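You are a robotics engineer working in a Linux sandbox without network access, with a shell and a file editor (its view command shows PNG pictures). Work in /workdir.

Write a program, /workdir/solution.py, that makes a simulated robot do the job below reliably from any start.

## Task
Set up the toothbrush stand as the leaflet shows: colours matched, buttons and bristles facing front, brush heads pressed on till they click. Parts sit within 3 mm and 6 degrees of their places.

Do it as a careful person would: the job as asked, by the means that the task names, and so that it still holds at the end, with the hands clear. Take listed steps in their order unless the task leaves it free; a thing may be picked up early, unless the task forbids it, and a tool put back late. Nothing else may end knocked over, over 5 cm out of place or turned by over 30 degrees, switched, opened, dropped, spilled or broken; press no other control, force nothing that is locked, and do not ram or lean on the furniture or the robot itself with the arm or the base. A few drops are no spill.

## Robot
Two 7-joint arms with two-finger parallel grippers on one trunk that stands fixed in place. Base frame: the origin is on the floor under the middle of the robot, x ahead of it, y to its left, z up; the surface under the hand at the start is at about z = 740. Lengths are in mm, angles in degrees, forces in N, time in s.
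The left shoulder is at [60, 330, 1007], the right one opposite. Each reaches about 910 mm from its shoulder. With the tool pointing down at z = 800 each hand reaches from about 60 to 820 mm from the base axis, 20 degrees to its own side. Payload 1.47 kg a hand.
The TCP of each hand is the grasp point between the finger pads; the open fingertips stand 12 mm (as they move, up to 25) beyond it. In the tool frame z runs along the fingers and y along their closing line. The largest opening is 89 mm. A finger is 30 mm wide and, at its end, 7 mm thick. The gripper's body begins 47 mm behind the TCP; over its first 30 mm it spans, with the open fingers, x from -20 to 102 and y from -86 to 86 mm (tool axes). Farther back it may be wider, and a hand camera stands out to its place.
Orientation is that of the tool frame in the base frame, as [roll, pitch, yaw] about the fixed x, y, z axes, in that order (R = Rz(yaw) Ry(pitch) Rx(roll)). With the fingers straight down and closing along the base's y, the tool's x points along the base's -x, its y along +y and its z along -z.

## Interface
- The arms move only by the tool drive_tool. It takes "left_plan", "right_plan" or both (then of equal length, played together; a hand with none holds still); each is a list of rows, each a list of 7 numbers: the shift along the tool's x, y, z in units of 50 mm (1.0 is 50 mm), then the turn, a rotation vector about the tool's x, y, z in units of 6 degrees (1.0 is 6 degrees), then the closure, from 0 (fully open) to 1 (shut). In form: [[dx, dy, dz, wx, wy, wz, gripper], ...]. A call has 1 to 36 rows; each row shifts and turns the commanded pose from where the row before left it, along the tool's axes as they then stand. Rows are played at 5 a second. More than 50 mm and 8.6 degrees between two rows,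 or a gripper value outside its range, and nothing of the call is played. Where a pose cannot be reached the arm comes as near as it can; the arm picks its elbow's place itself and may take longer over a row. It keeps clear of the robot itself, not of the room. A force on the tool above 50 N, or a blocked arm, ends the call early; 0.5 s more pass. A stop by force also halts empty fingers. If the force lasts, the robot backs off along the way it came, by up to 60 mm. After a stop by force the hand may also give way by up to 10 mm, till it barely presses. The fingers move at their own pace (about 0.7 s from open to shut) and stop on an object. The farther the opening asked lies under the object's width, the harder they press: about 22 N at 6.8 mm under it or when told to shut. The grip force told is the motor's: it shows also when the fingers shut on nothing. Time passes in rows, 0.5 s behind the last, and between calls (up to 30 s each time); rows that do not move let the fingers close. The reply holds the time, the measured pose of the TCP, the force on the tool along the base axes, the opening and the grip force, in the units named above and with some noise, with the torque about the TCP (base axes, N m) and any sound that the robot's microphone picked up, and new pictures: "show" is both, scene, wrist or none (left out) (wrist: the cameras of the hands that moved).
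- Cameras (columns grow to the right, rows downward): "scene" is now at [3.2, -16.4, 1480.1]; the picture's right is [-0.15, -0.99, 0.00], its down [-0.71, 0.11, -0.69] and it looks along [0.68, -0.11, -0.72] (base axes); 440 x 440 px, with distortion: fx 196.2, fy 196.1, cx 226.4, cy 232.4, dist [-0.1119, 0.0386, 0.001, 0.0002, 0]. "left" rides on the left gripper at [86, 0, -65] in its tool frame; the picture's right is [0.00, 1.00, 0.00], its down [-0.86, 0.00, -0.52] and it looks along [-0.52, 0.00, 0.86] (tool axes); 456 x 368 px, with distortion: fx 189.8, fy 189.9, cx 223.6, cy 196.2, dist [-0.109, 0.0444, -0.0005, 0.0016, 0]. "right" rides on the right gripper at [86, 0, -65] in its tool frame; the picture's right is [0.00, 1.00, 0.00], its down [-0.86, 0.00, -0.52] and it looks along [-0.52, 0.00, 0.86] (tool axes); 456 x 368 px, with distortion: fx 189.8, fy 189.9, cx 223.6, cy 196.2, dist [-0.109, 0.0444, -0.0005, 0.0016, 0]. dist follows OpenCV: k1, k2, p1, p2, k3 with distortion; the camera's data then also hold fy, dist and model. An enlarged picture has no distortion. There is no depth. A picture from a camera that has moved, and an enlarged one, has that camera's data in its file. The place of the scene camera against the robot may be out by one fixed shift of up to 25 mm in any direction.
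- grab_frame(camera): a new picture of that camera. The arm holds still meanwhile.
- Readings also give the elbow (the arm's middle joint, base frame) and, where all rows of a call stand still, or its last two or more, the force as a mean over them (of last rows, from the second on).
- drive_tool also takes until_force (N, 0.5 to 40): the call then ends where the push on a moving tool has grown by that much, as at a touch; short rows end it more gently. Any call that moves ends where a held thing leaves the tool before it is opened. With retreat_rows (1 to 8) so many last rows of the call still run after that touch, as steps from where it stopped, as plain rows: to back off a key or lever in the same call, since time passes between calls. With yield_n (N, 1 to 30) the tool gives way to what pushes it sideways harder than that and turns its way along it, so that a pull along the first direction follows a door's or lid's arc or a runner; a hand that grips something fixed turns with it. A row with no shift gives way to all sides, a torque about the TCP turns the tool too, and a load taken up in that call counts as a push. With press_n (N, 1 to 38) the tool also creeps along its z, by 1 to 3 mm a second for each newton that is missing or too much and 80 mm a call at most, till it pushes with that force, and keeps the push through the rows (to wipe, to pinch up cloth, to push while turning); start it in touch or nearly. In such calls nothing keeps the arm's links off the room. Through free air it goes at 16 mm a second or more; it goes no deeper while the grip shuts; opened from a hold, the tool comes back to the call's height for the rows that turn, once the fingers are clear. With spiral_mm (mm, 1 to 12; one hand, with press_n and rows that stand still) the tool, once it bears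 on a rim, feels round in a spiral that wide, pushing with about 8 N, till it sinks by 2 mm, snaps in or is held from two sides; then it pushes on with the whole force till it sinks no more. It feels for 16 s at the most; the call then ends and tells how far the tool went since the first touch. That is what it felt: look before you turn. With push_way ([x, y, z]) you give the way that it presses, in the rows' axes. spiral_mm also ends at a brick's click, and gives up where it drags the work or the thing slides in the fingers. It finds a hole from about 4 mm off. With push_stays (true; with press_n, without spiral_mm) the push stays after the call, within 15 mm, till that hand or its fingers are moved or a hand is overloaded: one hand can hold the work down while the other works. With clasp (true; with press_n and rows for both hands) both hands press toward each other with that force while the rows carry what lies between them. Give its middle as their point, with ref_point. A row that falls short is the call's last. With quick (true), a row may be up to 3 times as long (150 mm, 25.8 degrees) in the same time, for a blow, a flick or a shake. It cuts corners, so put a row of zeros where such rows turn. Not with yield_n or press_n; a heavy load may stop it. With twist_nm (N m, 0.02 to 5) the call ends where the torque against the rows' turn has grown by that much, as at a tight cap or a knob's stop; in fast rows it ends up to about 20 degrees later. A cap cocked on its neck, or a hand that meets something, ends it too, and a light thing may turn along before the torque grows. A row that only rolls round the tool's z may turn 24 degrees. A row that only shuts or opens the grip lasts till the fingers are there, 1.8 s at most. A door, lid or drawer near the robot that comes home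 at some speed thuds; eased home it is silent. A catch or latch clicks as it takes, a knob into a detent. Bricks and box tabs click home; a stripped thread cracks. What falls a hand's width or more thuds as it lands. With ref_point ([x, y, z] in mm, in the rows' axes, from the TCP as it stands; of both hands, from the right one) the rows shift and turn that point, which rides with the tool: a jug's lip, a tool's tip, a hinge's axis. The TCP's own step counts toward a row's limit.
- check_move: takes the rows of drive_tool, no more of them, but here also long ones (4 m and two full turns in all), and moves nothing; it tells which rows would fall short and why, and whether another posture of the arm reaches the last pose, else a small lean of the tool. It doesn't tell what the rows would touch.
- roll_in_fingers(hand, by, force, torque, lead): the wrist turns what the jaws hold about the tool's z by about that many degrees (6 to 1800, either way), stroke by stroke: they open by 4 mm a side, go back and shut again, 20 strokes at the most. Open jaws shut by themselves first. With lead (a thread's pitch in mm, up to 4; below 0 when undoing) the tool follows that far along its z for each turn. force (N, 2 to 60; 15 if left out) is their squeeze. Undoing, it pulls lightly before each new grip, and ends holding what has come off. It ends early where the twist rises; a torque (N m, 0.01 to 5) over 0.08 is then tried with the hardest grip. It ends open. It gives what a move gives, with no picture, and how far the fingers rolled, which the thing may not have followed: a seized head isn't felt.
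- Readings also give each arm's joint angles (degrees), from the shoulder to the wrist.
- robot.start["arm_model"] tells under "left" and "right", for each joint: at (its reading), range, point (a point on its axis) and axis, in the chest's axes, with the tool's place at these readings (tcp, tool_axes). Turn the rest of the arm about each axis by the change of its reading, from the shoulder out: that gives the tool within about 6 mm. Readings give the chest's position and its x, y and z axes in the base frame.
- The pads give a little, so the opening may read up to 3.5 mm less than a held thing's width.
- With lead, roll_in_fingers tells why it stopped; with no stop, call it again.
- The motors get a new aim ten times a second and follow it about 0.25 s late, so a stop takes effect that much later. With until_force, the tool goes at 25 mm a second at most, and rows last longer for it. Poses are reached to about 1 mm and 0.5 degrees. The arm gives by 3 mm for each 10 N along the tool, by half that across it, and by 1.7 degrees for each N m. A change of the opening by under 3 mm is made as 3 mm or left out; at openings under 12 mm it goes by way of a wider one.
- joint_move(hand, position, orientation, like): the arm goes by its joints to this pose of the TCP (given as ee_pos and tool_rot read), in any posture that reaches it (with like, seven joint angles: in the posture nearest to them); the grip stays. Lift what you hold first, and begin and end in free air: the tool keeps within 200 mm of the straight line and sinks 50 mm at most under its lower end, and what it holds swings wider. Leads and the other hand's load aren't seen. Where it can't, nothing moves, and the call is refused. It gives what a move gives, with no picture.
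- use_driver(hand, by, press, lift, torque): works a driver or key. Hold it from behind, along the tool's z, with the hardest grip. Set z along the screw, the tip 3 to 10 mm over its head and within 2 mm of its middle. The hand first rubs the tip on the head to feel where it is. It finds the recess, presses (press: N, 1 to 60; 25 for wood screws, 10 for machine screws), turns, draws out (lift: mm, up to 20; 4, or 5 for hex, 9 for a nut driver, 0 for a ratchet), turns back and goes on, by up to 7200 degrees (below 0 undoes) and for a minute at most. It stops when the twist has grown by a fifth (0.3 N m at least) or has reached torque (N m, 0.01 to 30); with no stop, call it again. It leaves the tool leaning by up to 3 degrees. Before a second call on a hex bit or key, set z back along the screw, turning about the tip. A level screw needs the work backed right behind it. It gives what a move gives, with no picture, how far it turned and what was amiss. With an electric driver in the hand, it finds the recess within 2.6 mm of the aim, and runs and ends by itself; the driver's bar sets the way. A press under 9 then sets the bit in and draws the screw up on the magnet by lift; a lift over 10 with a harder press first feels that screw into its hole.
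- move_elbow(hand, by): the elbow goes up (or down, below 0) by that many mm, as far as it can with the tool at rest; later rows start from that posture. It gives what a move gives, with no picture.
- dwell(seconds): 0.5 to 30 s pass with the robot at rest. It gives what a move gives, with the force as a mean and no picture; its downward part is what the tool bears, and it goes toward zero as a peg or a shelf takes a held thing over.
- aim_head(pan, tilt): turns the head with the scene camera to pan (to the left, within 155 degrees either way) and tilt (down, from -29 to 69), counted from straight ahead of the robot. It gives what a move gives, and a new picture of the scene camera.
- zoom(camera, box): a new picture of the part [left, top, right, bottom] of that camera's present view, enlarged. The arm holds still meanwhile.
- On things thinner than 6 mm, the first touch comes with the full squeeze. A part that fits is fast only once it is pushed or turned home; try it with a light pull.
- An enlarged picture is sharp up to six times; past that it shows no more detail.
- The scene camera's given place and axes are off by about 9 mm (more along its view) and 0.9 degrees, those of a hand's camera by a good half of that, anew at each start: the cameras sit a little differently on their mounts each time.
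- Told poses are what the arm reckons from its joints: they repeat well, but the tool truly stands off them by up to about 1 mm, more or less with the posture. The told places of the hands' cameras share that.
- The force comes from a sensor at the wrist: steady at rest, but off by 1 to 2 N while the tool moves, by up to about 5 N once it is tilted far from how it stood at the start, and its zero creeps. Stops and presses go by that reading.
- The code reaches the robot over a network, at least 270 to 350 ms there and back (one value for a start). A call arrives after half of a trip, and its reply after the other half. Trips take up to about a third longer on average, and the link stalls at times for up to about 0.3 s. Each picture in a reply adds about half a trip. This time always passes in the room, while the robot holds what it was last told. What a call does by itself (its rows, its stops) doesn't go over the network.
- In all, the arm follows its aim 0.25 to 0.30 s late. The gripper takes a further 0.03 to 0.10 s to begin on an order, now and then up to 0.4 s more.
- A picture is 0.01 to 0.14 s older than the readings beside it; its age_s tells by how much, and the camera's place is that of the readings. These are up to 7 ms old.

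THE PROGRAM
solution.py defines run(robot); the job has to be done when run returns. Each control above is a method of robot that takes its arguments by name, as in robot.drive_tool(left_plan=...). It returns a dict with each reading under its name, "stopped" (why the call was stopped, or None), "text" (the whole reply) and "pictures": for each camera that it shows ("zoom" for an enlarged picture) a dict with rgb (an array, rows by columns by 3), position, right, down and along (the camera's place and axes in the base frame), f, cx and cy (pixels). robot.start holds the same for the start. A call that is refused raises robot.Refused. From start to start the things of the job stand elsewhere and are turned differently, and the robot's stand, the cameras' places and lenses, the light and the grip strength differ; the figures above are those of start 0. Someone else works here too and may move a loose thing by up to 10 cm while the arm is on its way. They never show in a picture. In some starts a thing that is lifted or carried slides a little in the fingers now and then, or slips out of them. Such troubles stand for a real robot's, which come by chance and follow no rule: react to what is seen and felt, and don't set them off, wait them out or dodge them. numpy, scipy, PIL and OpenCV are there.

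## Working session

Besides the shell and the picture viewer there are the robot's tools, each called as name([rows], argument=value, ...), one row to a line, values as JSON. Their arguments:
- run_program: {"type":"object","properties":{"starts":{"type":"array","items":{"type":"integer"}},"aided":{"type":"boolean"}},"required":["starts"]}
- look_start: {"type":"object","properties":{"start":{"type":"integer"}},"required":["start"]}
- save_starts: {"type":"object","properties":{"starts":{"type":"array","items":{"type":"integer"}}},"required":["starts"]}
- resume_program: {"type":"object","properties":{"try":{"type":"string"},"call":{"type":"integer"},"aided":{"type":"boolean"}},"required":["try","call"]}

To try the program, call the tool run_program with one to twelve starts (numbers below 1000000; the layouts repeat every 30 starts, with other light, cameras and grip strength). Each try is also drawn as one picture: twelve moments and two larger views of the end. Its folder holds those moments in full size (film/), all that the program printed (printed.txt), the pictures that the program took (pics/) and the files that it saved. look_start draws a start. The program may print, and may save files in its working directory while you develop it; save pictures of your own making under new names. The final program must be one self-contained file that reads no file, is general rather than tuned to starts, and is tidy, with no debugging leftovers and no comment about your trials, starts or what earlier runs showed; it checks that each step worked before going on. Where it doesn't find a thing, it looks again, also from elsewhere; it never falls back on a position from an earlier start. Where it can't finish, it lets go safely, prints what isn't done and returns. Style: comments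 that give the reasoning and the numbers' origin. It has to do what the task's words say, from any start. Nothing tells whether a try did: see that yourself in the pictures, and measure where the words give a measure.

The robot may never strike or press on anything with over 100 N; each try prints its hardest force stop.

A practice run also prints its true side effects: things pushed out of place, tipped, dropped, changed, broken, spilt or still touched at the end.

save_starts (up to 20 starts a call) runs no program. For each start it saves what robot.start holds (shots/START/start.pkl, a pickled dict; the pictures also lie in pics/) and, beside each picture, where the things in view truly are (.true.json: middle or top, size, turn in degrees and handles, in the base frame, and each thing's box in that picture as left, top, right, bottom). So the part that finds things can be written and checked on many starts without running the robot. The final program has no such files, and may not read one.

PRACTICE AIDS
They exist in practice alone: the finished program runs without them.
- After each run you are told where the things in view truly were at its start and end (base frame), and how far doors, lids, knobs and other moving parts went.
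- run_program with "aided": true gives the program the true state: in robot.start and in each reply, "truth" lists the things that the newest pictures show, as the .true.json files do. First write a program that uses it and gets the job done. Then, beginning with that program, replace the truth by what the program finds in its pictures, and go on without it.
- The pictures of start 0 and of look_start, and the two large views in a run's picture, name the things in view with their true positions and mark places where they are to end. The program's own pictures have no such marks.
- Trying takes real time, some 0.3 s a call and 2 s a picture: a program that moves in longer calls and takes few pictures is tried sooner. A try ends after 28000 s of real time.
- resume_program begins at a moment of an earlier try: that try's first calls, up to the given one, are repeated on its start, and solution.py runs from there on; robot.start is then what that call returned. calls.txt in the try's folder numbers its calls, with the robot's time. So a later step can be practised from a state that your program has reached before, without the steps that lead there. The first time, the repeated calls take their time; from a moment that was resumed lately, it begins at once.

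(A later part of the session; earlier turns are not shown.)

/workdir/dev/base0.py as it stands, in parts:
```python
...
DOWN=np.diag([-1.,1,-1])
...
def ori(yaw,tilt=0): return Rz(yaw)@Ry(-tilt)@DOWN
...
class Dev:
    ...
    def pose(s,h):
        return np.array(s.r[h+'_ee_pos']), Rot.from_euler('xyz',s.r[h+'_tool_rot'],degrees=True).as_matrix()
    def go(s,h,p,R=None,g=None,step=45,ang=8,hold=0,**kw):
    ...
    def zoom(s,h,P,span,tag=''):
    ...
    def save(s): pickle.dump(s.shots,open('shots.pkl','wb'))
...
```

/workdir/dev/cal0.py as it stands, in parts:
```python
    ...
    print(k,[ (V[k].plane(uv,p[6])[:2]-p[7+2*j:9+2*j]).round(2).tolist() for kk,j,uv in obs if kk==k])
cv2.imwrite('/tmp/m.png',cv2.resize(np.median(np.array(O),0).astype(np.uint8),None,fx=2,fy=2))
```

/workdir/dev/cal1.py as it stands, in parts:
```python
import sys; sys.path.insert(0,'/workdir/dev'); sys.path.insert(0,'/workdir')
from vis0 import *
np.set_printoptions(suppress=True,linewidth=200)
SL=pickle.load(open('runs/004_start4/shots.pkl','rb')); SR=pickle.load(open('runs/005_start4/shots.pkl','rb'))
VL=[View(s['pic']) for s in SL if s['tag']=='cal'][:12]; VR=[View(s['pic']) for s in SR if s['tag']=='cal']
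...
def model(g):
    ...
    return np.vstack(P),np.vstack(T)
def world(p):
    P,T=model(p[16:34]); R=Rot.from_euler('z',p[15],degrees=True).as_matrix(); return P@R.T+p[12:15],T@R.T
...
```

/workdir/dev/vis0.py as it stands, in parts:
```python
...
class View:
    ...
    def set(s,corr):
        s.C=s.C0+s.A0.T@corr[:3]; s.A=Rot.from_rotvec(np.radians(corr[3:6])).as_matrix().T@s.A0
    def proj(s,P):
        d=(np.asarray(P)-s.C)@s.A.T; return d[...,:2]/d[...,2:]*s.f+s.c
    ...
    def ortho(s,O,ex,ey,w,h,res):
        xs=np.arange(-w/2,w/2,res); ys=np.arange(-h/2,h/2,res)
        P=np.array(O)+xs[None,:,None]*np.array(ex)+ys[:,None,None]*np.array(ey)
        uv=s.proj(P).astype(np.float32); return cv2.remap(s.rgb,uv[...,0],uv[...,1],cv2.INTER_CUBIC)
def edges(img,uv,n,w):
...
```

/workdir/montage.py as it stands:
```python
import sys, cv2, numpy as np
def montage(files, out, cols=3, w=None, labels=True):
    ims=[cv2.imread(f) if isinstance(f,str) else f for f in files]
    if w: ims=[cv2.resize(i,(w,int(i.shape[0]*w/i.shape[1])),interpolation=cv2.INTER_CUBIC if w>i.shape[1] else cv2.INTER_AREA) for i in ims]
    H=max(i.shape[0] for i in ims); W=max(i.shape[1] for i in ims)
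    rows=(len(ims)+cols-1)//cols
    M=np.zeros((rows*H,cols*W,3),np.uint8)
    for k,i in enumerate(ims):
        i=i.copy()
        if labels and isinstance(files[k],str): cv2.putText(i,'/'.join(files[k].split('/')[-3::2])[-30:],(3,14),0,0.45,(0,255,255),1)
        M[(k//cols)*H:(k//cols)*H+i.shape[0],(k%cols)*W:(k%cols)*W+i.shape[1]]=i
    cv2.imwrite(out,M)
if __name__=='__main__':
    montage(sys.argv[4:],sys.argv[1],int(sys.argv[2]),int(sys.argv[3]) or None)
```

```bash
cd /workdir; python3 - <<'EOF'
s=open('dev/cal1.py').read()
a=s.index("def world(p)")
s=s[:a]+'''
def world(p,h):
    q=p[12:16] if h==0 else p[-4:]
    P,T=model(p[16:34]); R=Rot.from_euler('z',q[3],degrees=True).as_matrix(); return P@R.T+q[:3],T@R.T
p=np.r_[np.load('dev/cal4.npy'),0,0,0,0]; p[-4:]=p[12:16]; p[34:-4]=0
p[16:34]=[72,13.8,15.55,18.6,64,86,14.25,64,26,12.35,64,-54,23,9,-30,98,115,-115]
p[12:14]+=.5; p[-4:-2]-=.5
def setv(p):
    for k,v in enumerate(V):
        v.set(p[6*hand[k]:6*hand[k]+6]); v.C=v.C+p[34+3*k:37+3*k]
for it,w in enumerate((1.3,1.0,.8,.8,.8)):
    setv(p); M=[]
    for v,h in zip(V,hand):
        P,T=world(p,h)
        uv=v.proj(P); t=v.proj(P+T*.1)-uv; n=np.c_[t[:,1],-t[:,0]]/np.linalg.norm(t,axis=1)[:,None]
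        sc=v.f/np.linalg.norm(P.mean(0)-v.C)
        off,st=edges(v.img,uv,n,np.ceil(2*w*sc)/2+.5)
        dark=cv2.erode(v.rgb.max(2),np.ones((7,7)))[np.clip(uv[:,1].astype(int),0,372),np.clip(uv[:,0].astype(int),0,455)]<45
        ok=(st>5)&~dark; M.append((ok,(uv+off[:,None]*n)[ok],n[ok]))
    def res(p):
        setv(p); W=[world(p,h)[0] for h in (0,1)]
        e=np.concatenate([((v.proj(W[h][ok])-q)*n).sum(1) for v,h,(ok,q,n) in zip(V,hand,M)])/.3
        e=np.sign(e)*np.sqrt(np.log1p(e**2))
        return np.r_[e,p[34:-4]/.3*3,(p[16]-72)*1000]
    r=least_squares(res,p,max_nfev=15); p=r.x
print(np.median(abs(r.fun))*.3); print(p[:6].round(2),p[6:12].round(2),p[12:16].round(2),p[-4:].round(2)); print(p[16:34].round(2))
print(p[34:-4].reshape(-1,3).round(1).T)
np.save('dev/cal4b.npy',p)
'''
open('dev/cal2.py','w').write(s)
EOF
python3 dev/cal2.py
cat > dev/meas.py <<'EOF'
import sys; sys.path.insert(0,'/workdir/dev'); sys.path.insert(0,'/workdir')
from vis0 import *
from montage import montage
p=np.load('dev/cal4b.npy')
SL=pickle.load(open('runs/004_start4/shots.pkl','rb')); SR=pickle.load(open('runs/005_start4/shots.pkl','rb'))
def L(i): return View(SL[i]['pic'],p[:6])
def R(i): return View(SR[i]['pic'],p[6:12])
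def grid(v,O,ex,ey,w,h,res,step=5,o=(0,0),gain=1.3):
    im=np.clip(v.ortho(O,ex,-np.array(ey),w,h,res)[...,::-1]*gain,0,255).astype(np.uint8).copy(); ov=im.copy()
    for x in np.arange(np.ceil((o[0]-w/2)/step)*step,o[0]+w/2,step):
        u=int(round((x-o[0]+w/2)/res)); cv2.line(ov,(u,0),(u,9999),(0,255,255),1); cv2.putText(im,'%g'%x,(u-8,10),0,.35,(255,255,255))
    for y in np.arange(np.ceil((o[1]-h/2)/step)*step,o[1]+h/2,step):
        u=int(round((-(y-o[1])+h/2)/res)); cv2.line(ov,(0,u),(9999,u),(0,255,255),1); cv2.putText(im,'%g'%y,(0,u+3),0,.35,(255,255,255))
    return cv2.addWeighted(im,.8,ov,.2,0)
def side(v,P,w,h,res,step=5,**k):
    d=np.array(P,float)-v.C; d[2]=0; d/=np.linalg.norm(d); return grid(v,P,np.cross(d,[0,0,1]),[0,0,1],w,h,res,step,o=(0,P[2]-744),**k)
def row(ims,out='/tmp/m.png'):
    H=max(i.shape[0] for i in ims); cv2.imwrite(out,np.hstack([np.pad(i,((0,H-i.shape[0]),(0,4),(0,0))) for i in ims]))
if __name__=='__main__':
    row([side(L(22),[515,175,880],30,46,.05,2),side(L(23),[515,175,820],50,165,.18),side(L(24),[443,175,780],36,82,.09,2),side(L(29),[443,255,780],30,82,.09,2)])
EOF
python3 dev/meas.py
```

```text
[-5.8133217  -2.03488314 -4.75508008 -0.78879269  0.12893543 -0.10507553]
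0.08536718437123884
[-2.6  -1.42  7.75  0.25  0.2   0.35] [-4.7   0.06 -0.56 -0.09 -0.   -0.18] [425.68 -36.23 781.11  -0.1 ] [427.16 -35.08 780.78   0.  ]
[  72.     13.83   15.59   18.61   64.03   86.02   14.25   64.01   25.99   12.35   64.    -54.02   23.09    9.02  -30.08   98.06  115.11 -114.98]
[[-0.2 -0.1  0.1 -0.3  0.   0.2  0.2  0.1  0.   0.   0.  -0.1  0.2  0.1 -0.  -0.   0.2  0.  -0.1 -0.1 -0.2 -0.1  0.1 -0.1]
 [ 0.  -0.   0.2 -0.1 -0.2  0.2 -0.1  0.2  0.1  0.2 -0.4  0.   0.  -0.  -0.  -0.1  0.1  0.  -0.1 -0.  -0.2  0.   0.   0.3]
 [-0.1 -0.4 -0.3  0.   0.   0.1  0.1 -0.1  0.1  0.3  0.7 -0.4 -0.  -0.   0.1 -0.1 -0.2  0.3  0.4 -0.1 -0.2 -0.2  0.1 -0. ]]
```

View /tmp/m.png

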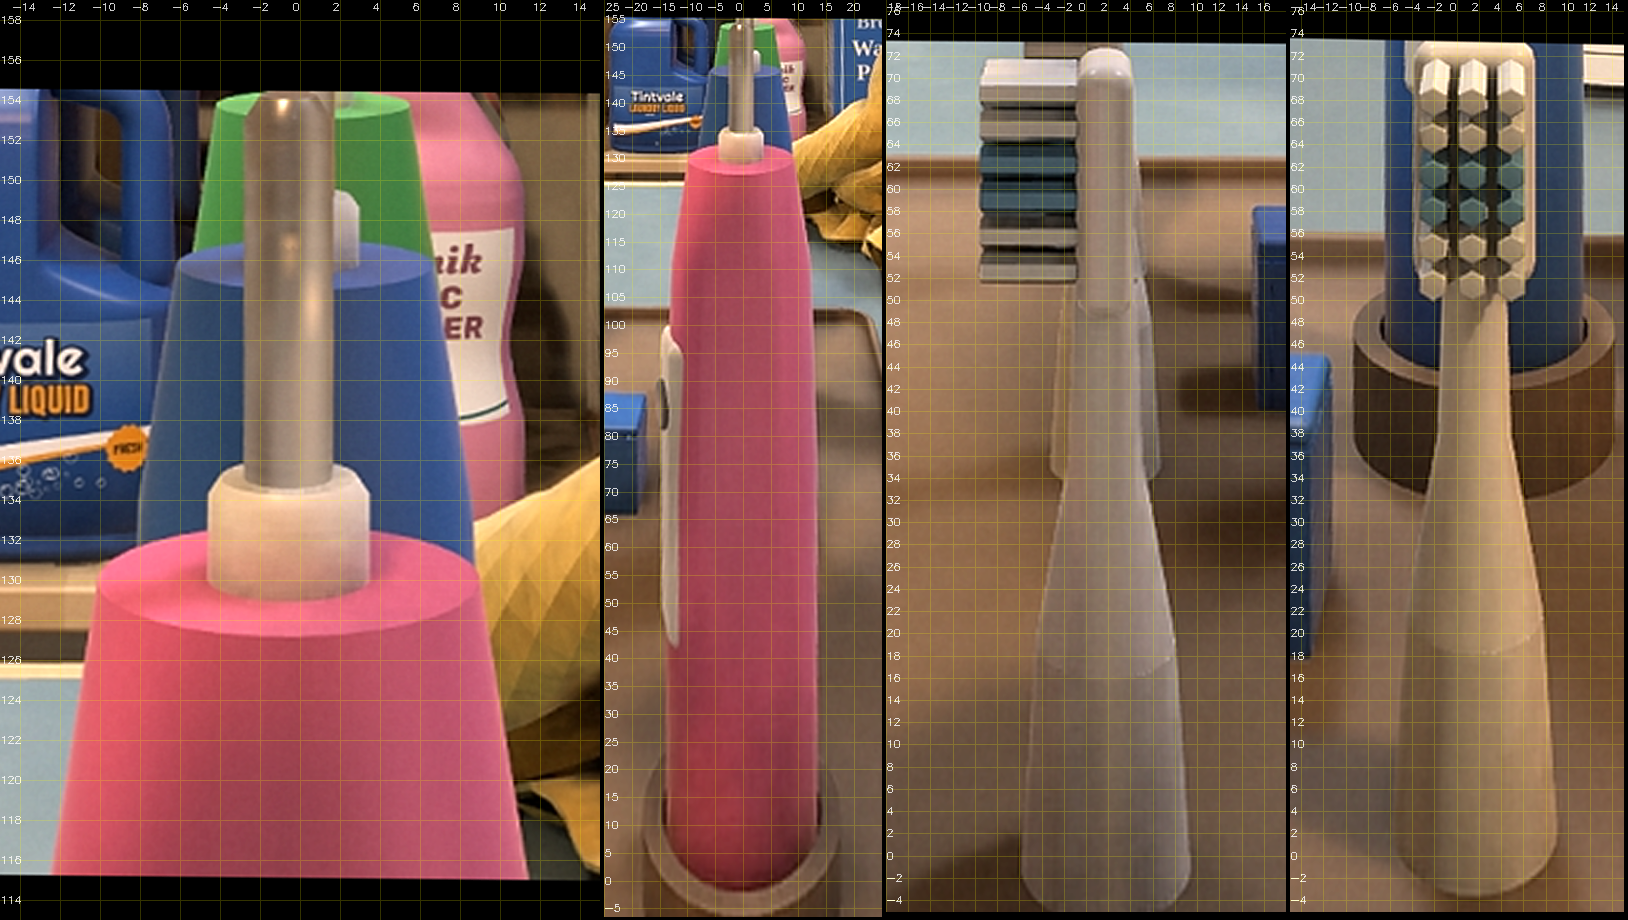

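```bash
cd /workdir
python3 - <<'EOF'
import sys; sys.path.insert(0,'dev')
from meas import *
row([side(R(27),[485,-245,806],56,135,.16),side(R(30),[485,-245,806],45,135,.16),side(R(28),[425,-297,787],36,104,.125),side(R(29),[485,-395,782],70,104,.125)],'/tmp/a.png')
a=grid(L(28),[315,175,756],[1,0,0],[0,1,0],24,24,.06,2)
b=grid(L(27),[396,144,769],[np.cos(np.radians(-55)),np.sin(np.radians(-55)),0],[-np.sin(np.radians(-55)),np.cos(np.radians(-55)),0],24,24,.06,2)
c=grid(R(22),[397.1,-35.1-100,760],[0,-1,0],[0,0,1],44,48,.12,2,o=(100,20))
d=grid(R(25),[300,-325,758],[1,0,0],[0,1,0],48,40,.1,2,o=(-34,0))
row([a,b,c,d],'/tmp/b.png')
e=grid(R(24),[334,-325,755],[0,-1,0],[1,0,0],210,100,.25,5)
f=grid(R(26),[344,-230,752],[1,0,0],[0,0,1],84,24,.1,2,o=(10,8))
row([e,f],'/tmp/c.png')
I=[cv2.imread(f'/tmp/{k}.png') for k in 'abc']; W=max(i.shape[1] for i in I)
cv2.imwrite('/tmp/m.png',np.vstack([np.pad(i,((0,4),(0,W-i.shape[1]),(0,0))) for i in I]))
EOF
```

```text
(no output)
```

View /tmp/m.png

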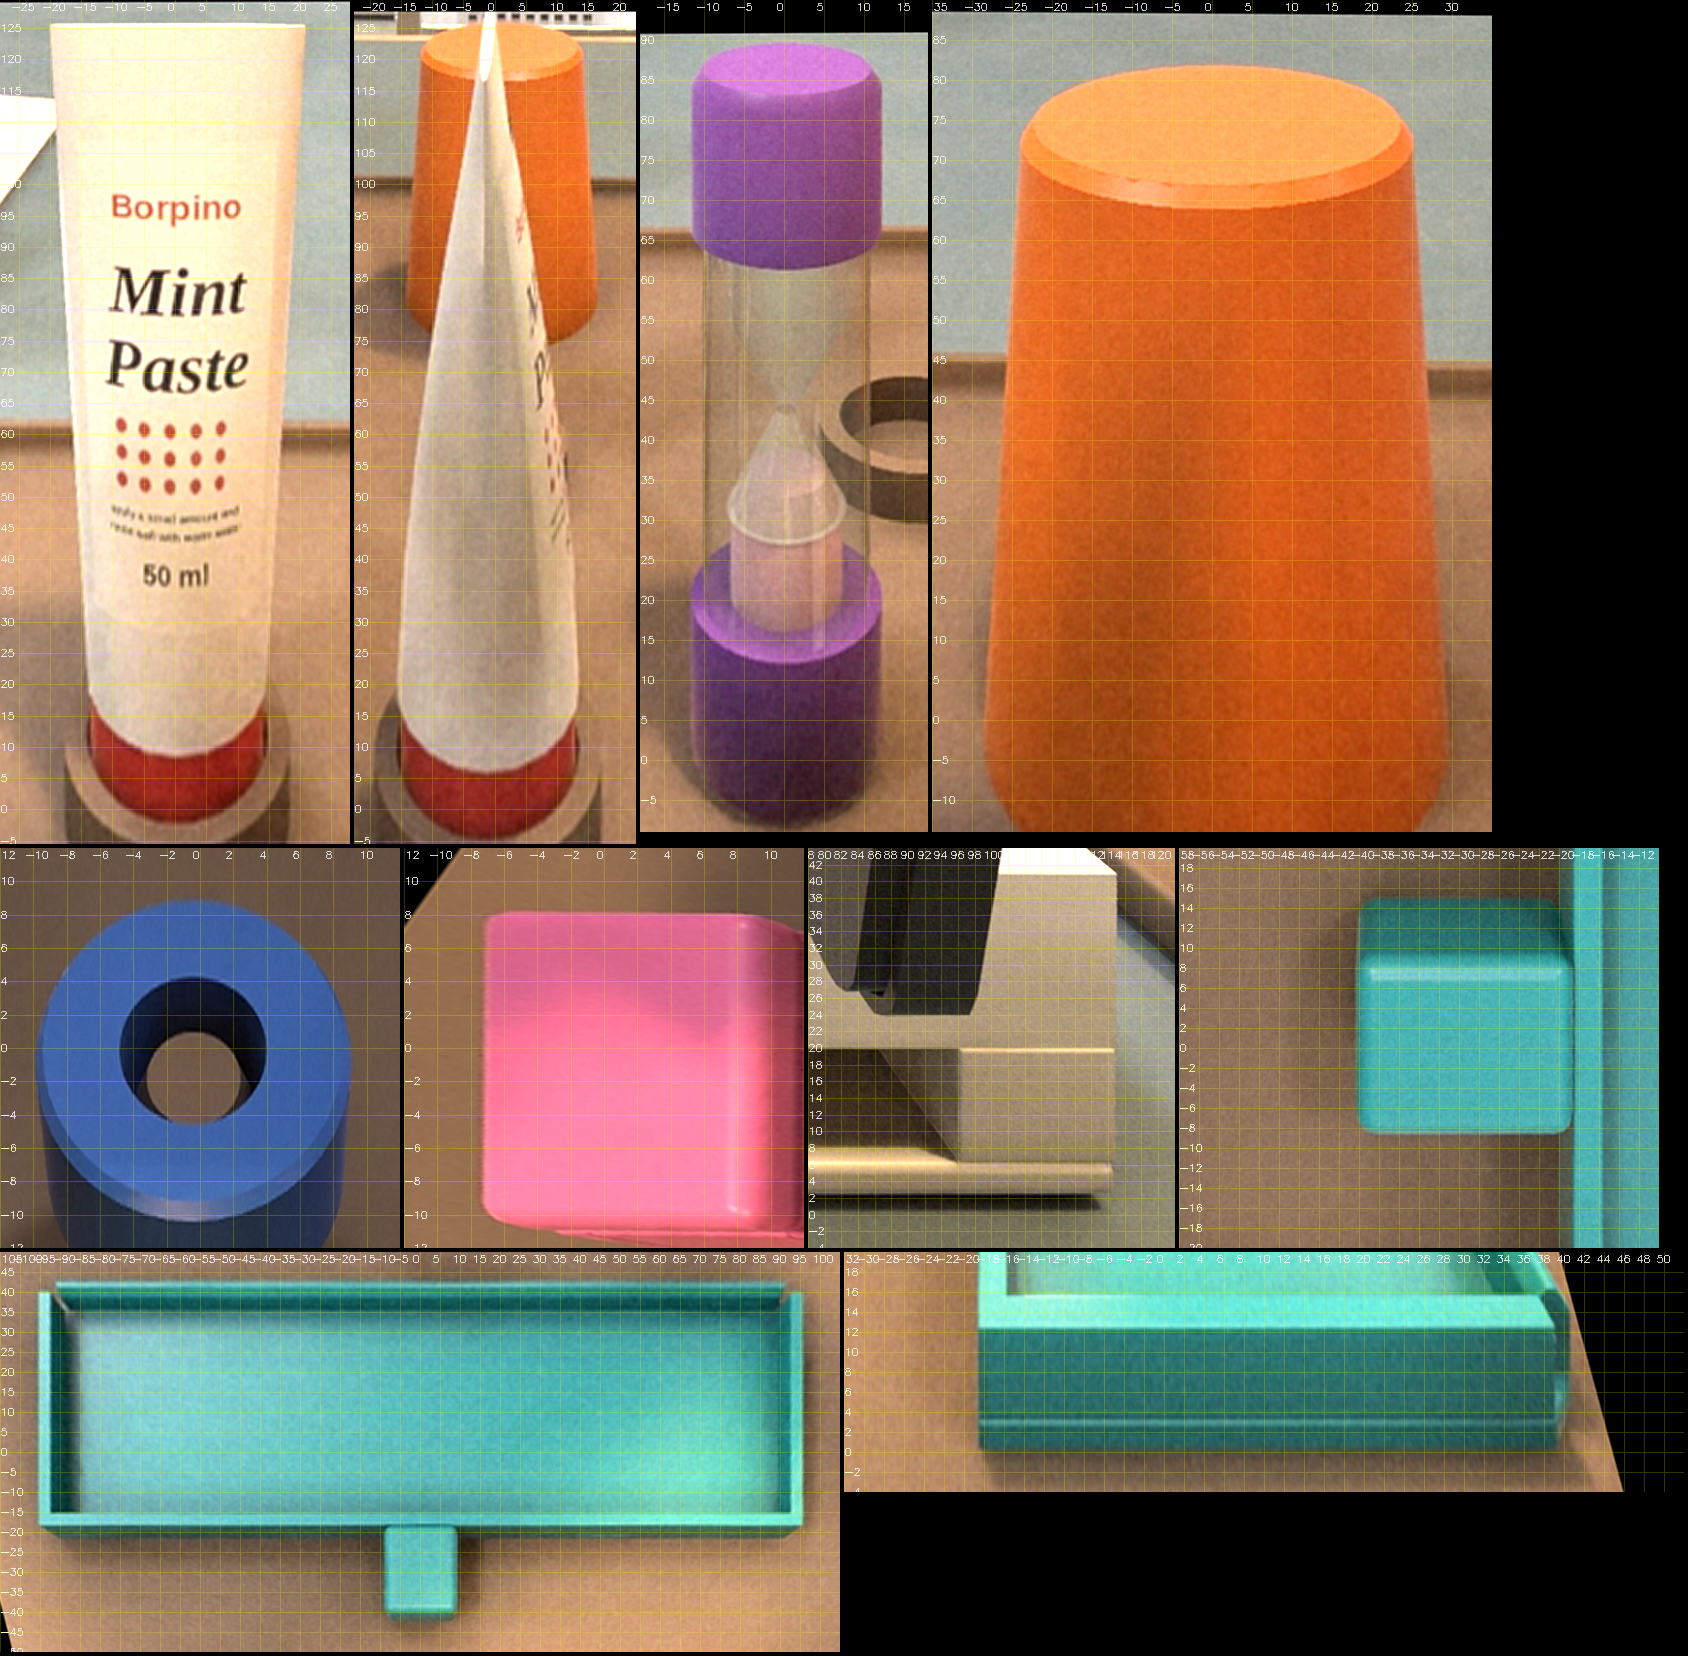

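```bash
cd /workdir
cat dev/base0.py > solution.py; cat >> solution.py <<'EOF'
def run(robot):
    d=Dev(robot)
    def say(tag):
        t=d.r['text']; print('   ',tag,[l for l in t.split('\n') if not any(l.startswith(k) for k in ('left','right','chest','head pan','t:'))])
    def grip(h,w):
        d.g[h]=1 if w==0 else 1-w/88.7
        d.r=robot.drive_tool(**{h+'_plan':[[0]*6+[d.g[h]]]*2}); print('  grip',d.r[h+'_gripper_width'],d.r[h+'_grip_force'],d.r[h+'_force'],d.r[h+'_ee_pos']); say('')
    def place(h,p,R,z0,z1,spiral=True):
        p=np.array(p,float)
        d.go(h,[*p,z0+4],R); d.go(h,[*p,z0+2],R)
        d.go(h,[*p,z1],R,step=1.2,until_force=4); say('down')
        if d.r['stopped'] and d.pose(h)[0][2]>z0-5 and spiral:
            d.r=robot.drive_tool(**{h+'_plan':[[0]*6+[1]]*2},press_n=8,spiral_mm=3); print('  spiral',d.r[h+'_ee_pos'],d.r[h+'_force']); say('sp')
    h='right'
    d.go('left',[350,400,1050],DOWN)
    SR=np.array([427.16,-35.08]); SL=np.array([425.7,-36.2])
    # pan: wall at x=315
    d.go(h,[297.5,-325,850],DOWN,g=.55); d.zoom(h,[334,-325,750],240,'panpre')
    d.go(h,[297.5,-325,771.5],DOWN,step=15); grip(h,0)
    d.go(h,[297.5,-325,810],DOWN,step=15); d.zoom(h,[334,-325,790],240,'panheld')
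    x=SR[0]-30-17.5
    d.go(h,[x-70,SR[1],810],DOWN); d.go(h,[x-70,SR[1],775],DOWN,step=10); d.go(h,[x-68,SR[1],774.6],DOWN);d.zoom(h,[x-20,SR[1],755],260,'panslot')
    d.go(h,[x-40,SR[1],774.6],DOWN,step=2,until_force=5); say('in')
    d.go(h,[x+1.5,SR[1],774.6],DOWN,step=1.5,until_force=6); say('in')
    grip(h,35); d.go(h,d.pose(h)[0]+[-5,0,70],DOWN); d.zoom(h,[397,SR[1],755],260,'panin')
    # tube
    R=ori(-90)
    d.go(h,[400,-200,980],ori(-45)); d.go(h,[485,-245,920],R,g=.55); d.zoom(h,[485,-245,810],150,'tubepre')
    d.go(h,[485,-245,855],R,step=15); grip(h,0)
    d.go(h,[485,-245,940],R,step=15); d.zoom(h,[485,-245,860],120,'tubeheld')
    T=SR+[64,86]
    d.go(h,[*T,960],R); d.go(h,[*T,902],R,step=15); d.zoom(h,[*T,800],120,'tubeover')
    place(h,T,R,892,862); grip(h,35); d.go(h,[*T,970],R); d.zoom(h,[*T,810],150,'tubein')
    # handle green
    d.go(h,[350,-450,1050],DOWN)
    h='left'
    R=ori(30)
    d.go(h,[515,335,950],R,g=.45); d.zoom(h,[515,335,840],150,'handlepre')
    d.go(h,[515,335,858],R,step=15); grip(h,0)
    d.go(h,[515,335,1030],R,step=25); d.zoom(h,[515,335,960],120,'handleheld')
    T=SL+[0,-72]; R=DOWN
    d.go(h,[*T,1030],R); d.go(h,[*T,905],R,step=25); d.zoom(h,[*T,830],140,'handleover'); d.zoom(h,[*T,790],60,'handleover')
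    place(h,T,R,895,865); zh=d.pose(h)[0][2]-114; print('handle foot',zh); grip(h,45); d.go(h,[*T,980],R); d.zoom(h,[*T,850],150,'handlein')
    # ring green
    R=ori(180)
    d.go(h,[315,255,980],R,g=.6); d.go(h,[315,255,820],R); d.zoom(h,[315,255,755],60,'ringpre')
    d.go(h,[315,255,776.5],R,step=10); grip(h,0)
    d.go(h,[315,255,860],R,step=25); d.zoom(h,[315,255,838],50,'ringheld')
    d.go(h,[315,255,1000],R);d.go(h,[*T,1000],R); d.go(h,[*T,zh+154+25.5+8],R,step=15); d.zoom(h,[*T,zh+150],70,'ringover')
    d.go(h,[*T,zh+130+25.5],R,step=1.5,until_force=3); say('ring'); d.zoom(h,[*T,zh+135],70,'ringon'); grip(h,35); d.go(h,[*T,1000],R); d.zoom(h,[*T,zh+135],70,'ringdone')
    # head
    d.go(h,[445,175,1000],R,g=.65); d.go(h,[445,175,870],R); d.zoom(h,[445,175,790],90,'headpre')
    d.go(h,[445,175,817],R,step=10); grip(h,0)
    d.go(h,[445,175,1020],R,step=25); d.zoom(h,[445,175,980],80,'headheld')
    d.go(h,[*T,1020],R); d.go(h,[*T,zh+154+73+8],R,step=15); d.zoom(h,[*T,zh+165],80,'headover')
    d.go(h,[*T,zh+154+73+2],R)
    for k in range(9):
        d.go(h,[*T,zh+154+73-3*k],R,step=1,until_force=25,hold=2); say('head')
        if d.r['stopped'] or d.r[h+'_force'][2]>25: break
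    d.zoom(h,[*T,zh+150],80,'headon'); grip(h,35); d.go(h,[*T,1040],R); d.zoom(h,[*T,zh+170],100,'headdone')
    # hood
    d.go(h,[377,335,1040],R,g=.6); d.go(h,[377,335,830],R); d.zoom(h,[377,335,757],70,'hoodpre')
    d.go(h,[377,335,776],R,step=10); grip(h,0)
    d.go(h,[377,335,1050],R,step=25); d.zoom(h,[377,335,1030],60,'hoodheld')
    T=T+[-4.5,0]
    d.go(h,[*T,1050],R); d.go(h,[*T,zh+135+72+32+8],R,step=15); d.zoom(h,[*T,zh+210],80,'hoodover')
    d.go(h,[*T,zh+135+72+32+2],R)
    d.go(h,[*T,zh+135+72+32-26],R,step=1,until_force=4); say('hood')
    d.zoom(h,[*T,zh+190],80,'hoodon'); grip(h,35); d.go(h,[*T,1050],R); d.zoom(h,[*T,zh+190],100,'hooddone')
    d.go(h,[350,400,1050],DOWN)
    robot.aim_head(pan=0,tilt=55)
    robot.zoom(camera='scene',box=[170,150,300,280])
    d.save()
EOF
```

```text
(no output)
```

run_program(starts=[4], aided=true)

```text
start 4: the program ran to its end; ended at 626 s after 162 calls; force stops 0; side effects: none; picture: runs/006_start4/film.png
truly, at the start (base frame, mm): toothbrush handle middle [515.0, 255.0, 821.0], turned -115.0 degrees; name ring middle [315.0, 175.0, 754.0], turned -90.0 degrees; bristle hood middle [476.0, 282.0, 756.0], turned -2.0 degrees; toothbrush handle middle [515.0, 175.0, 821.0], turned -75.0 degrees; name ring middle [315.0, 335.0, 754.0], turned -90.0 degrees; bristle hood middle [396.0, 144.0, 756.0], turned -55.0 degrees; toothbrush handle middle [515.0, 335.0, 821.0], turned -60.0 degrees; name ring middle [315.0, 255.0, 754.0], turned -90.0 degrees; bristle hood middle [377.0, 335.0, 756.0], turned -90.0 degrees; drip pan middle [334.0, -325.0, 751.0], turned -90.0 degrees; mint paste tube middle [485.0, -245.0, 806.0], turned -90.0 degrees; sand timer middle [425.0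, -297.0, 787.0], turned 152.0 degrees; rinsing beaker middle [485.0, -395.0, 782.0], turned -90.0 degrees; click-on brush head middle [443.0, 335.0, 780.0], turned -90.0 degrees; click-on brush head middle [443.0, 255.0, 780.0], turned -90.0 degrees; click-on brush head middle [443.0, 175.0, 780.0], turned -90.0 degrees
truly, at the end (base frame, mm): toothbrush handle middle [515.0, 255.0, 821.0], turned -115.0 degrees; bristle hood middle [476.0, 282.0, 756.0], turned -2.0 degrees; toothbrush handle middle [515.0, 175.0, 821.0], turned -75.0 degrees; name ring middle [315.0, 335.0, 754.0], turned -90.0 degrees; bristle hood middle [396.0, 144.0, 756.0], turned -55.0 degrees; toothbrush handle middle [426.0, -107.0, 840.0], turned -90.0 degrees; name ring middle [315.0, 255.0, 754.0], turned -90.0 degrees; bristle hood middle [377.0, 335.0, 756.0], turned -90.0 degrees; drip pan middle [416.0, -35.0, 753.0], turned -90.0 degrees; mint paste tube middle [490.0, 52.0, 826.0], turned -90.0 degrees; sand timer middle [425.0, -297.0, 787.0], turned 152.0 degrees; rinsing beaker middle [485.0, -395.0, 782.0], turned -90.0 degrees; click-on brush head middle [443.0, 335.0, 780.0], turned -90.0 degrees; click-on brush head middle [443.0, 255.0, 780.0], turned -90.0 degrees; click-on brush head middle [443.0, 175.0, 780.0], turned -90.0 degrees; brush extras tray middle [415.0, -325.0, 748.0], turned -90.0 degrees
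 [ 425.7 -108.2 1040. ] err [-65.5 200.6 -63.3] [ 2.54  1.51 78.49] F [-0.5, -0.3, -0.1] w 34.8 J [-2.7, 117.4, 151.7, 120.1, -84.3, 155.4, -175.3] 
refused [268.78687178 307.78733738 346.06417597 368.09821072] 368.0982107191336 is not a number from 0 to 368
left to [ 377.  335. 1040.] err [ -16.8 -242.6  -63.3] [ 2.54  1.51 78.49] F [-0.4, -0.4, -0.2] w 34.8 J [-2.7, 117.4, 151.7, 120.1, -84.3, 155.4, -175.3] 
left to [377. 335. 830.] err [ -17.8 -241.3  146.7] [ 2.54  1.51 78.39] F [-0.4, -0.2, -0.2] w 34.8 J [-2.8, 117.4, 151.7, 120.3, -84.0, 155.4, -175.1] 
refused [ 150.12904304 -210.09899267  239.62706004  -83.68138058] -210.09899267407548 is not a number from 0 to 368
left to [377. 335. 776.] err [ -18.6 -240.4  200.7] [ 2.54  1.5  77.89] F [-0.4, -0.2, -0.2] w 34.8 J [-2.9, 117.5, 151.8, 120.5, -83.7, 155.5, -175.3] 
  grip 0.0 22.4 [-0.3, -0.2, -0.1] [358.5, 94.6, 976.6]
     []
left to [ 377.  335. 1050.] err [ -18.5 -240.4  -73.4] [ 2.54  1.5  77.89] F [-0.3, -0.2, -0.2] w 0.0 J [-2.9, 117.5, 151.8, 120.5, -83.7, 155.5, -175.3] 
refused [ 659.67221547 1294.99059229  237.86659811  543.79667486] 659.6722154740534 is not a number from 0 to 456
left to [ 421.2 -108.2 1050. ] err [-62.7 202.8 -73.4] [ 2.54  1.5  77.89] F [-0.2, -0.3, -0.2] w 0.0 J [-2.9, 117.5, 151.8, 120.5, -83.7, 155.5, -175.3] 
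left to [ 421.2 -108.2 1011.7] err [-62.7 202.8 -35.1] [ 2.54  1.5  77.89] F [-0.4, -0.3, -0.1] w 0.0 J [-2.9, 117.5, 151.8, 120.5, -83.7, 155.5, -175.3] 
refused [282.61312658 351.96574838 359.87841222 416.91017632] 416.9101763183762 is not a number from 0 to 368
left to [ 421.2 -108.2 1005.7] err [-62.8 202.8 -29.1] [ 2.54  1.5  77.89] F [-0.2, -0.2, -0.2] w 0.0 J [-2.9, 117.5, 151.8, 120.5, -83.7, 155.5, -175.3] 
left to [ 421.2 -108.2  977.7] err [-62.8 201.8  -0.9] [ 2.54  1.5  77.89] F [-0.3, -0.2, -0.2] w 0.0 J [-2.8, 117.4, 151.7, 120.4, -83.8, 155.4, -175.3] 
    hood []
refused [279.09992925 331.16712343 346.78073248 385.00261427] 385.00261426502186 is not a number from 0 to 368
  grip 34.8 0.1 [-0.4, -0.1, -0.2] [358.4, 93.6, 976.8]
     []
left to [ 421.2 -108.2 1050. ] err [-62.8 201.8 -73.2] [ 2.54  1.5  77.89] F [-0.3, -0.2, -0.2] w 34.8 J [-2.8, 117.4, 151.7, 120.4, -83.8, 155.4, -175.3] 
refused [270.72930553 324.84356698 356.14539005 393.13309093] 393.1330909308465 is not a number from 0 to 368
left to [ 350.  400. 1050.] err [ 0.4  0.4 -0.2] [-0.1  0.5 -0.3] F [-0.8, -0.2, -0.1] w 34.8 J [-74.0, 98.0, 146.4, 124.7, -56.3, 139.3, -117.9]
```

```bash
cd /workdir; grep -v '^zoom' runs/006_start4/printed.txt | head -72 | tr -s ' ' | cut -c1-230; python3 - <<'EOF'
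import pickle,cv2,sys
sys.path.insert(0,'.')
from montage import montage
S=pickle.load(open('runs/006_start4/shots.pkl','rb'))
for i,s in enumerate(S): print(i,s['tag'],end='; ')
montage([s['pic']['rgb'][::-1,::-1,::-1].copy() for s in S[:15]],'/tmp/m.png',5,340)
EOF
```

```text
left to [ 350. 400. 1050.] err [ 0. -0.3 -0.1] [-0.1 -0.5 0.2] F [0.3, 0.1, -0.3] w 88.7 J [67.1, -67.2, -44.0, 131.0, -41.6, 103.8, -145.5] 
right to [ 297.5 -325. 850. ] err [-0.8 0.2 -0.5] [ 0.2 -0. -0. ] F [-0.5, 0.1, -0.1] w 40.5 J [48.5, -58.1, -53.0, 167.8, -47.8, 65.8, -142.2] 
right to [ 297.5 -325. 771.5] err [ 0. -0.8 0.7] [-0. 0.1 0.1] F [0.0, 0.0, 0.0] w 40.5 J [55.8, -40.5, -72.4, 170.5, -62.7, 44.3, -137.4] 
 grip 18.1 27.7 [0.0, 0.6, 0.3] [297.5, -325.7, 772.5]
 []
right to [ 297.5 -325. 810. ] err [-0.3 0.5 0.1] [-0. 0.1 0. ] F [-0.1, 0.3, -1.0] w 18.1 J [50.1, -50.3, -61.2, 170.1, -54.8, 55.6, -140.5] 
refused [ 66.04309462 149.36763007 384.52240454 408.78815403] 408.7881540323456 is not a number from 0 to 368
right to [309.7 -35.1 810. ] err [ 0. -0.7 -1.3] [-0.1 -0. 0.1] F [0.2, 0.1, -0.1] w 18.1 J [121.0, 2.9, -70.8, 145.7, 4.8, 33.5, -133.9] 
right to [309.7 -35.1 775. ] err [ 1. -0.2 -0.3] [-0.1 -0. 0. ] F [0.0, 0.0, -0.8] w 18.1 J [110.2, 13.7, -57.6, 145.3, 23.8, 29.5, -147.8] 
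right to [311.7 -35.1 774.6] err [-1. -0.1 0.4] [-0.1 -0. 0. ] F [-0.1, 0.2, -0.6] w 18.1 J [110.2, 13.6, -57.7, 145.3, 23.7, 29.5, -147.7] 
refused [ 61.45379687 154.36960346 395.11541875 428.56028893] 428.5602889316143 is not a number from 0 to 368
right to [339.7 -35.1 774.6] err [0.6 1.2 1.1] [-0.1 -0.1 -0. ] F [-0.1, 0.2, -0.7] w 18.1 J [104.4, 17.9, -55.3, 140.8, 28.3, 32.0, -154.1] 
 in []
right to [381.2 -35.1 774.6] err [-2.1 0.9 0.1] [-0.1 0. -0. ] F [-0.5, 0.0, -0.5] w 18.1 J [95.2, 22.4, -50.7, 134.7, 31.0, 34.7, -159.6] stopped in row 28 (right hand): the force on the tool changed by as much as was asked; the 
 in ["stopped in row 28 (right hand): the force on the tool changed by as much as was asked; the commanded pose now lies on the row's line, as far along as the tool got"]
 grip 35.1 0.1 [-0.1, 0.1, 0.0] [379.1, -34.2, 774.7]
 []
right to [374.1 -34.2 844.7] err [ 0.4 -0.3 0.2] [ 0.5 -0.2 0.1] F [0.0, 0.1, -0.1] w 35.1 J [106.9, 7.4, -63.9, 135.2, 10.3, 41.5, -144.7] 
right to [ 400. -200. 980.] err [-1.5 -0.5 1.2] [ 0.07 0.07 -0.3 ] F [0.2, -0.1, -0.2] w 35.1 J [79.0, -34.5, -48.9, 134.3, -26.5, 72.0, -90.3] 
right to [ 485. -245. 920.] err [ 0.3 -0.5 0.2] [-0.2 -0.2 -0.1] F [0.0, -0.4, 0.0] w 40.1 J [80.3, -10.0, -67.0, 129.1, -11.5, 55.2, -69.7] 
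right to [ 485. -245. 855.] err [-0.5 0.3 -0.4] [-0.4 -0. 0.1] F [0.0, 0.3, -0.4] w 40.1 J [80.1, 7.4, -69.0, 133.9, 9.4, 43.9, -85.7] 
 grip 13.1 27.7 [0.0, 0.0, -0.1] [484.8, -244.7, 854.9]
 []
right to [ 485. -245. 940.] err [ 0.3 -0.1 0.3] [-0. 0.4 0.1] F [-0.1, 0.2, -0.6] w 13.1 J [80.9, -12.6, -66.5, 126.5, -13.4, 59.7, -68.3] 
right to [491.2 50.9 960. ] err [0.6 0.2 0.3] [ 0.2 -0. -0.1] F [0.4, 0.0, -0.2] w 12.0 J [82.4, 29.9, -52.6, 90.3, 24.8, 72.0, -64.2] 
right to [491.2 50.9 902. ] err [-0.3 -0.1 -0.2] [ 0.2 -0. -0. ] F [0.1, -0.2, -0.6] w 12.0 J [81.3, 32.4, -49.4, 96.1, 27.1, 64.0, -65.8] 
right to [491.2 50.9 896. ] err [-0.2 -0.9 0. ] [-0.3 -0. -0. ] F [0.1, 0.1, -0.8] w 12.0 J [81.1, 33.0, -49.1, 96.3, 27.1, 63.6, -65.8] 
right to [491.2 50.9 894. ] err [-0.3 0.9 1.1] [-0.2 0.2 -0. ] F [-1.2, -0.2, 1.6] w 12.0 J [80.8, 33.3, -48.8, 95.9, 27.3, 63.9, -65.8] 
right to [491.2 50.9 862. ] err [-0.1 0.6 16.3] [ 0.2 -0.3 -0. ] F [-0.5, -0.3, 0.1] w 12.0 J [81.5, 34.5, -49.1, 97.7, 29.2, 61.1, -67.0] stopped in row 17 (right hand): the force on the tool changed by as much as was asked; the 
 down ["stopped in row 17 (right hand): the force on the tool changed by as much as was asked; the commanded pose now lies on the row's line, as far along as the tool got"]
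 grip 34.8 0.2 [0.1, 0.0, -0.1] [491.1, 51.5, 878.3]
 []
right to [491.2 50.9 970. ] err [ 0.3 -0.3 0. ] [ 0. 0. -0.1] F [0.0, 0.0, -0.1] w 34.8 J [82.2, 29.4, -52.6, 89.1, 24.0, 73.4, -63.6] 
right to [ 350. -450. 1050.] err [ 1.7 0.7 -0.8] [ 0.3 -0.2 0.1] F [0.2, 0.1, -0.1] w 34.8 J [64.7, -69.6, -46.6, 127.9, -45.2, 106.8, -152.1] 
left to [515. 335. 950.] err [ 0.6 0.7 -0.2] [0.12 0.19 0.1 ] F [0.0, 0.5, 0.4] w 48.8 J [96.2, -43.6, -80.2, 118.3, -44.4, 76.3, -117.0] 
left to [515. 335. 858.] err [ 0.1 -1.4 0.1] [ 0.05 -0.09 0. ] F [0.1, 0.0, -0.4] w 48.8 J [101.4, -46.6, -92.3, 125.2, -53.2, 65.2, -112.8] 
 grip 26.0 27.5 [0.1, 0.1, -0.2] [515.2, 333.7, 858.2]
 []
left to [ 515. 335. 1030.] err [-0.8 0.8 -0.6] [ 0.05 -0.09 0. ] F [0.2, 0.2, -1.5] w 26.0 J [95.0, -41.5, -72.6, 109.3, -39.4, 86.5, -119.5] 
left to [ 425.7 -108.2 1030. ] err [ 0.7 -0.1 1.7] [-0.1 0. -0.2] F [0.0, 0.5, -0.8] w 26.0 J [75.0, 21.3, -31.8, 82.0, 11.3, 79.8, -137.2] 
left to [ 425.7 -108.2 905. ] err [-0.1 -0.2 0.2] [-0.1 0.1 0.1] F [-0.1, 0.1, -0.9] w 26.0 J [75.5, 25.2, -30.0, 97.6, 14.3, 61.0, -139.1] 
left to [ 425.7 -108.2 899. ] err [-0.6 0.3 -0.5] [-0. 0.2 0.1] F [-0.1, 0.4, -1.1] w 26.0 J [75.3, 25.6, -29.7, 98.2, 14.5, 60.1, -139.2] 
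left to [ 425.7 -108.2 897. ] err [0.3 0.1 0.3] [-0.1 -0.3 0.1] F [0.0, -0.1, -1.1] w 26.0 J [75.5, 25.5, -29.8, 98.6, 14.2, 59.4, -139.0] 
left to [ 425.7 -108.2 865. ] err [-0.1 -0.4 13.7] [-0.1 -0.3 0.1] F [0.0, 0.2, 0.1] w 26.0 J [74.9, 26.8, -28.8, 99.9, 14.8, 56.8, -139.3] stopped in row 19 (left hand): the force on the tool changed by as much as was asked; the 
 down ["stopped in row 19 (left hand): the force on the tool changed by as much as was asked; the commanded pose now lies on the row's line, as far along as the tool got"]
handle foot 764.7
 grip 45.2 0.0 [0.0, 0.1, -0.1] [425.6, -108.6, 878.7]
 []
left to [ 425.7 -108.2 980. ] err [ 0.3 -0.4 0.5] [ 0.2 0.2 -0.1] F [0.0, -0.5, -0.7] w 45.2 J [73.3, 21.6, -28.3, 89.3, 10.6, 72.0, -136.8] 
left to [315. 255. 980.] err [ 50.4 -161.8 -0.2] [-1.50e-01 1.00e-02 8.07e+01] F [-0.2, 0.3, 0.1] w 35.1 J [-3.9, 117.0, 151.3, 121.9, -86.5, 154.6, -175.3] 
left to [315. 255. 820.] err [ 50.3 -162.1 159.8] [ 6.00e-02 -2.40e-01 8.08e+01] F [0.1, 0.1, -0.1] w 35.1 J [-3.8, 116.9, 151.2, 121.8, -86.5, 154.7, -175.2] 
left to [315. 255. 776.5] err [ 50.3 -162.1 203.2] [ 6.00e-02 -2.40e-01 8.08e+01] F [0.1, 0.2, -0.2] w 35.1 J [-3.8, 116.9, 151.2, 121.8, -86.5, 154.7, -175.2] 
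 grip 0.0 21.9 [0.0, 0.1, -0.2] [365.3, 92.9, 979.7]
 []
left to [315. 255. 860.] err [ 50.3 -162.1 119.7] [ 6.00e-02 -2.40e-01 8.08e+01] F [0.1, 0.1, -0.2] w 0.0 J [-3.8, 116.9, 151.2, 121.8, -86.5, 154.6, -175.2] 
refused [ 94.04694739 -39.55151391 160.73397823 19.16024248] -39.55151390608657 is not a number from 0 to 368
left to [ 315. 255. 1000.] err [ 50.3 -162.1 -20.3] [ 6.00e-02 -2.40e-01 8.08e+01] F [0.1, 0.1, -0.2] w 0.0 J [-3.8, 116.9, 151.2, 121.8, -86.5, 154.6, -175.2] 
left to [ 425.7 -108.2 1000. ] err [-60.4 201.1 -20.3] [ 6.00e-02 -2.40e-01 8.08e+01] F [0.1, 0.1, -0.1] w 0.0 J [-3.8, 116.9, 151.2, 121.8, -86.5, 154.6, -175.2] 
left to [ 425.7 -108.2 952.2] err [-60.4 201.1 27.5] [ 6.00e-02 -2.40e-01 8.08e+01] F [0.1, 0.0, -0.2] w 0.0 J [-3.8, 116.9, 151.2, 121.8, -86.5, 154.6, -175.2] 
left to [ 425.7 -108.2 920.2] err [-63.4 199.9 55.5] [ 1.84 1.52 79.39] F [0.1, 0.0, -0.3] w 0.0 J [-3.7, 117.4, 151.0, 120.6, -85.0, 154.4, -175.4] 
 ring []
 grip 34.8 0.1 [0.0, 0.1, -0.3] [362.3, 91.7, 975.7]
 []
left to [ 425.7 -108.2 1000. ] err [-64.2 199.8 -24.2] [ 2.19 1.94 78.88] F [0.1, -0.2, -0.2] w 34.8 J [-3.6, 117.4, 151.1, 120.3, -84.5, 154.4, -175.5] 
left to [ 445. 175. 1000.] err [-84.7 -83.2 -24.3] [ 2.19 1.94 78.88] F [0.1, 0.0, -0.4] w 30.8 J [-3.6, 117.4, 151.1, 120.5, -84.3, 154.4, -175.3] 
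left to [445. 175. 870.] err [-84.7 -83.3 105.7] [ 2.19 1.94 78.88] F [0.1, 0.0, -0.4] w 30.8 J [-3.6, 117.4, 151.1, 120.4, -84.3, 154.4, -175.3] 
left to [445. 175. 817.] err [-84.6 -83.3 158.7] [ 2.19 1.94 78.88] F [0.1, 0.0, -0.3] w 30.8 J [-3.6, 117.4, 151.1, 120.4, -84.3, 154.4, -175.3] 
 grip 0.0 22.6 [0.0, 0.0, -0.3] [360.4, 91.7, 975.7]
 []
left to [ 445. 175. 1020.] err [-84.5 -82.3 -43.3] [ 2.54 1.51 78.39] F [0.1, -0.1, -0.4] w 0.0 J [-2.6, 117.4, 151.8, 120.0, -84.4, 155.5, -175.4] 
refused [ 342.30716394 -136.40331109 1038.54974662 131.88677405] -136.40331108669562 is not a number from 0 to 368
left to [ 425.7 -108.2 1020. ] err [-65.2 200.8 -43.3] [ 2.54 1.51 78.49] F [0.2, -0.2, -0.3] w 0.0 J [-2.6, 117.4, 151.8, 120.0, -84.4, 155.5, -175.4] 
0 panpre; 1 panin; 2 tubepre; 3 tubeheld; 4 tubeover; 5 tubein; 6 handlepre; 7 handleheld; 8 handleover; 9 handleover; 10 handlein; 11 ringpre; 12 ringover; 13 ringon; 14 ringdone; 15 headpre; 16 headover; 17 headon; 
```

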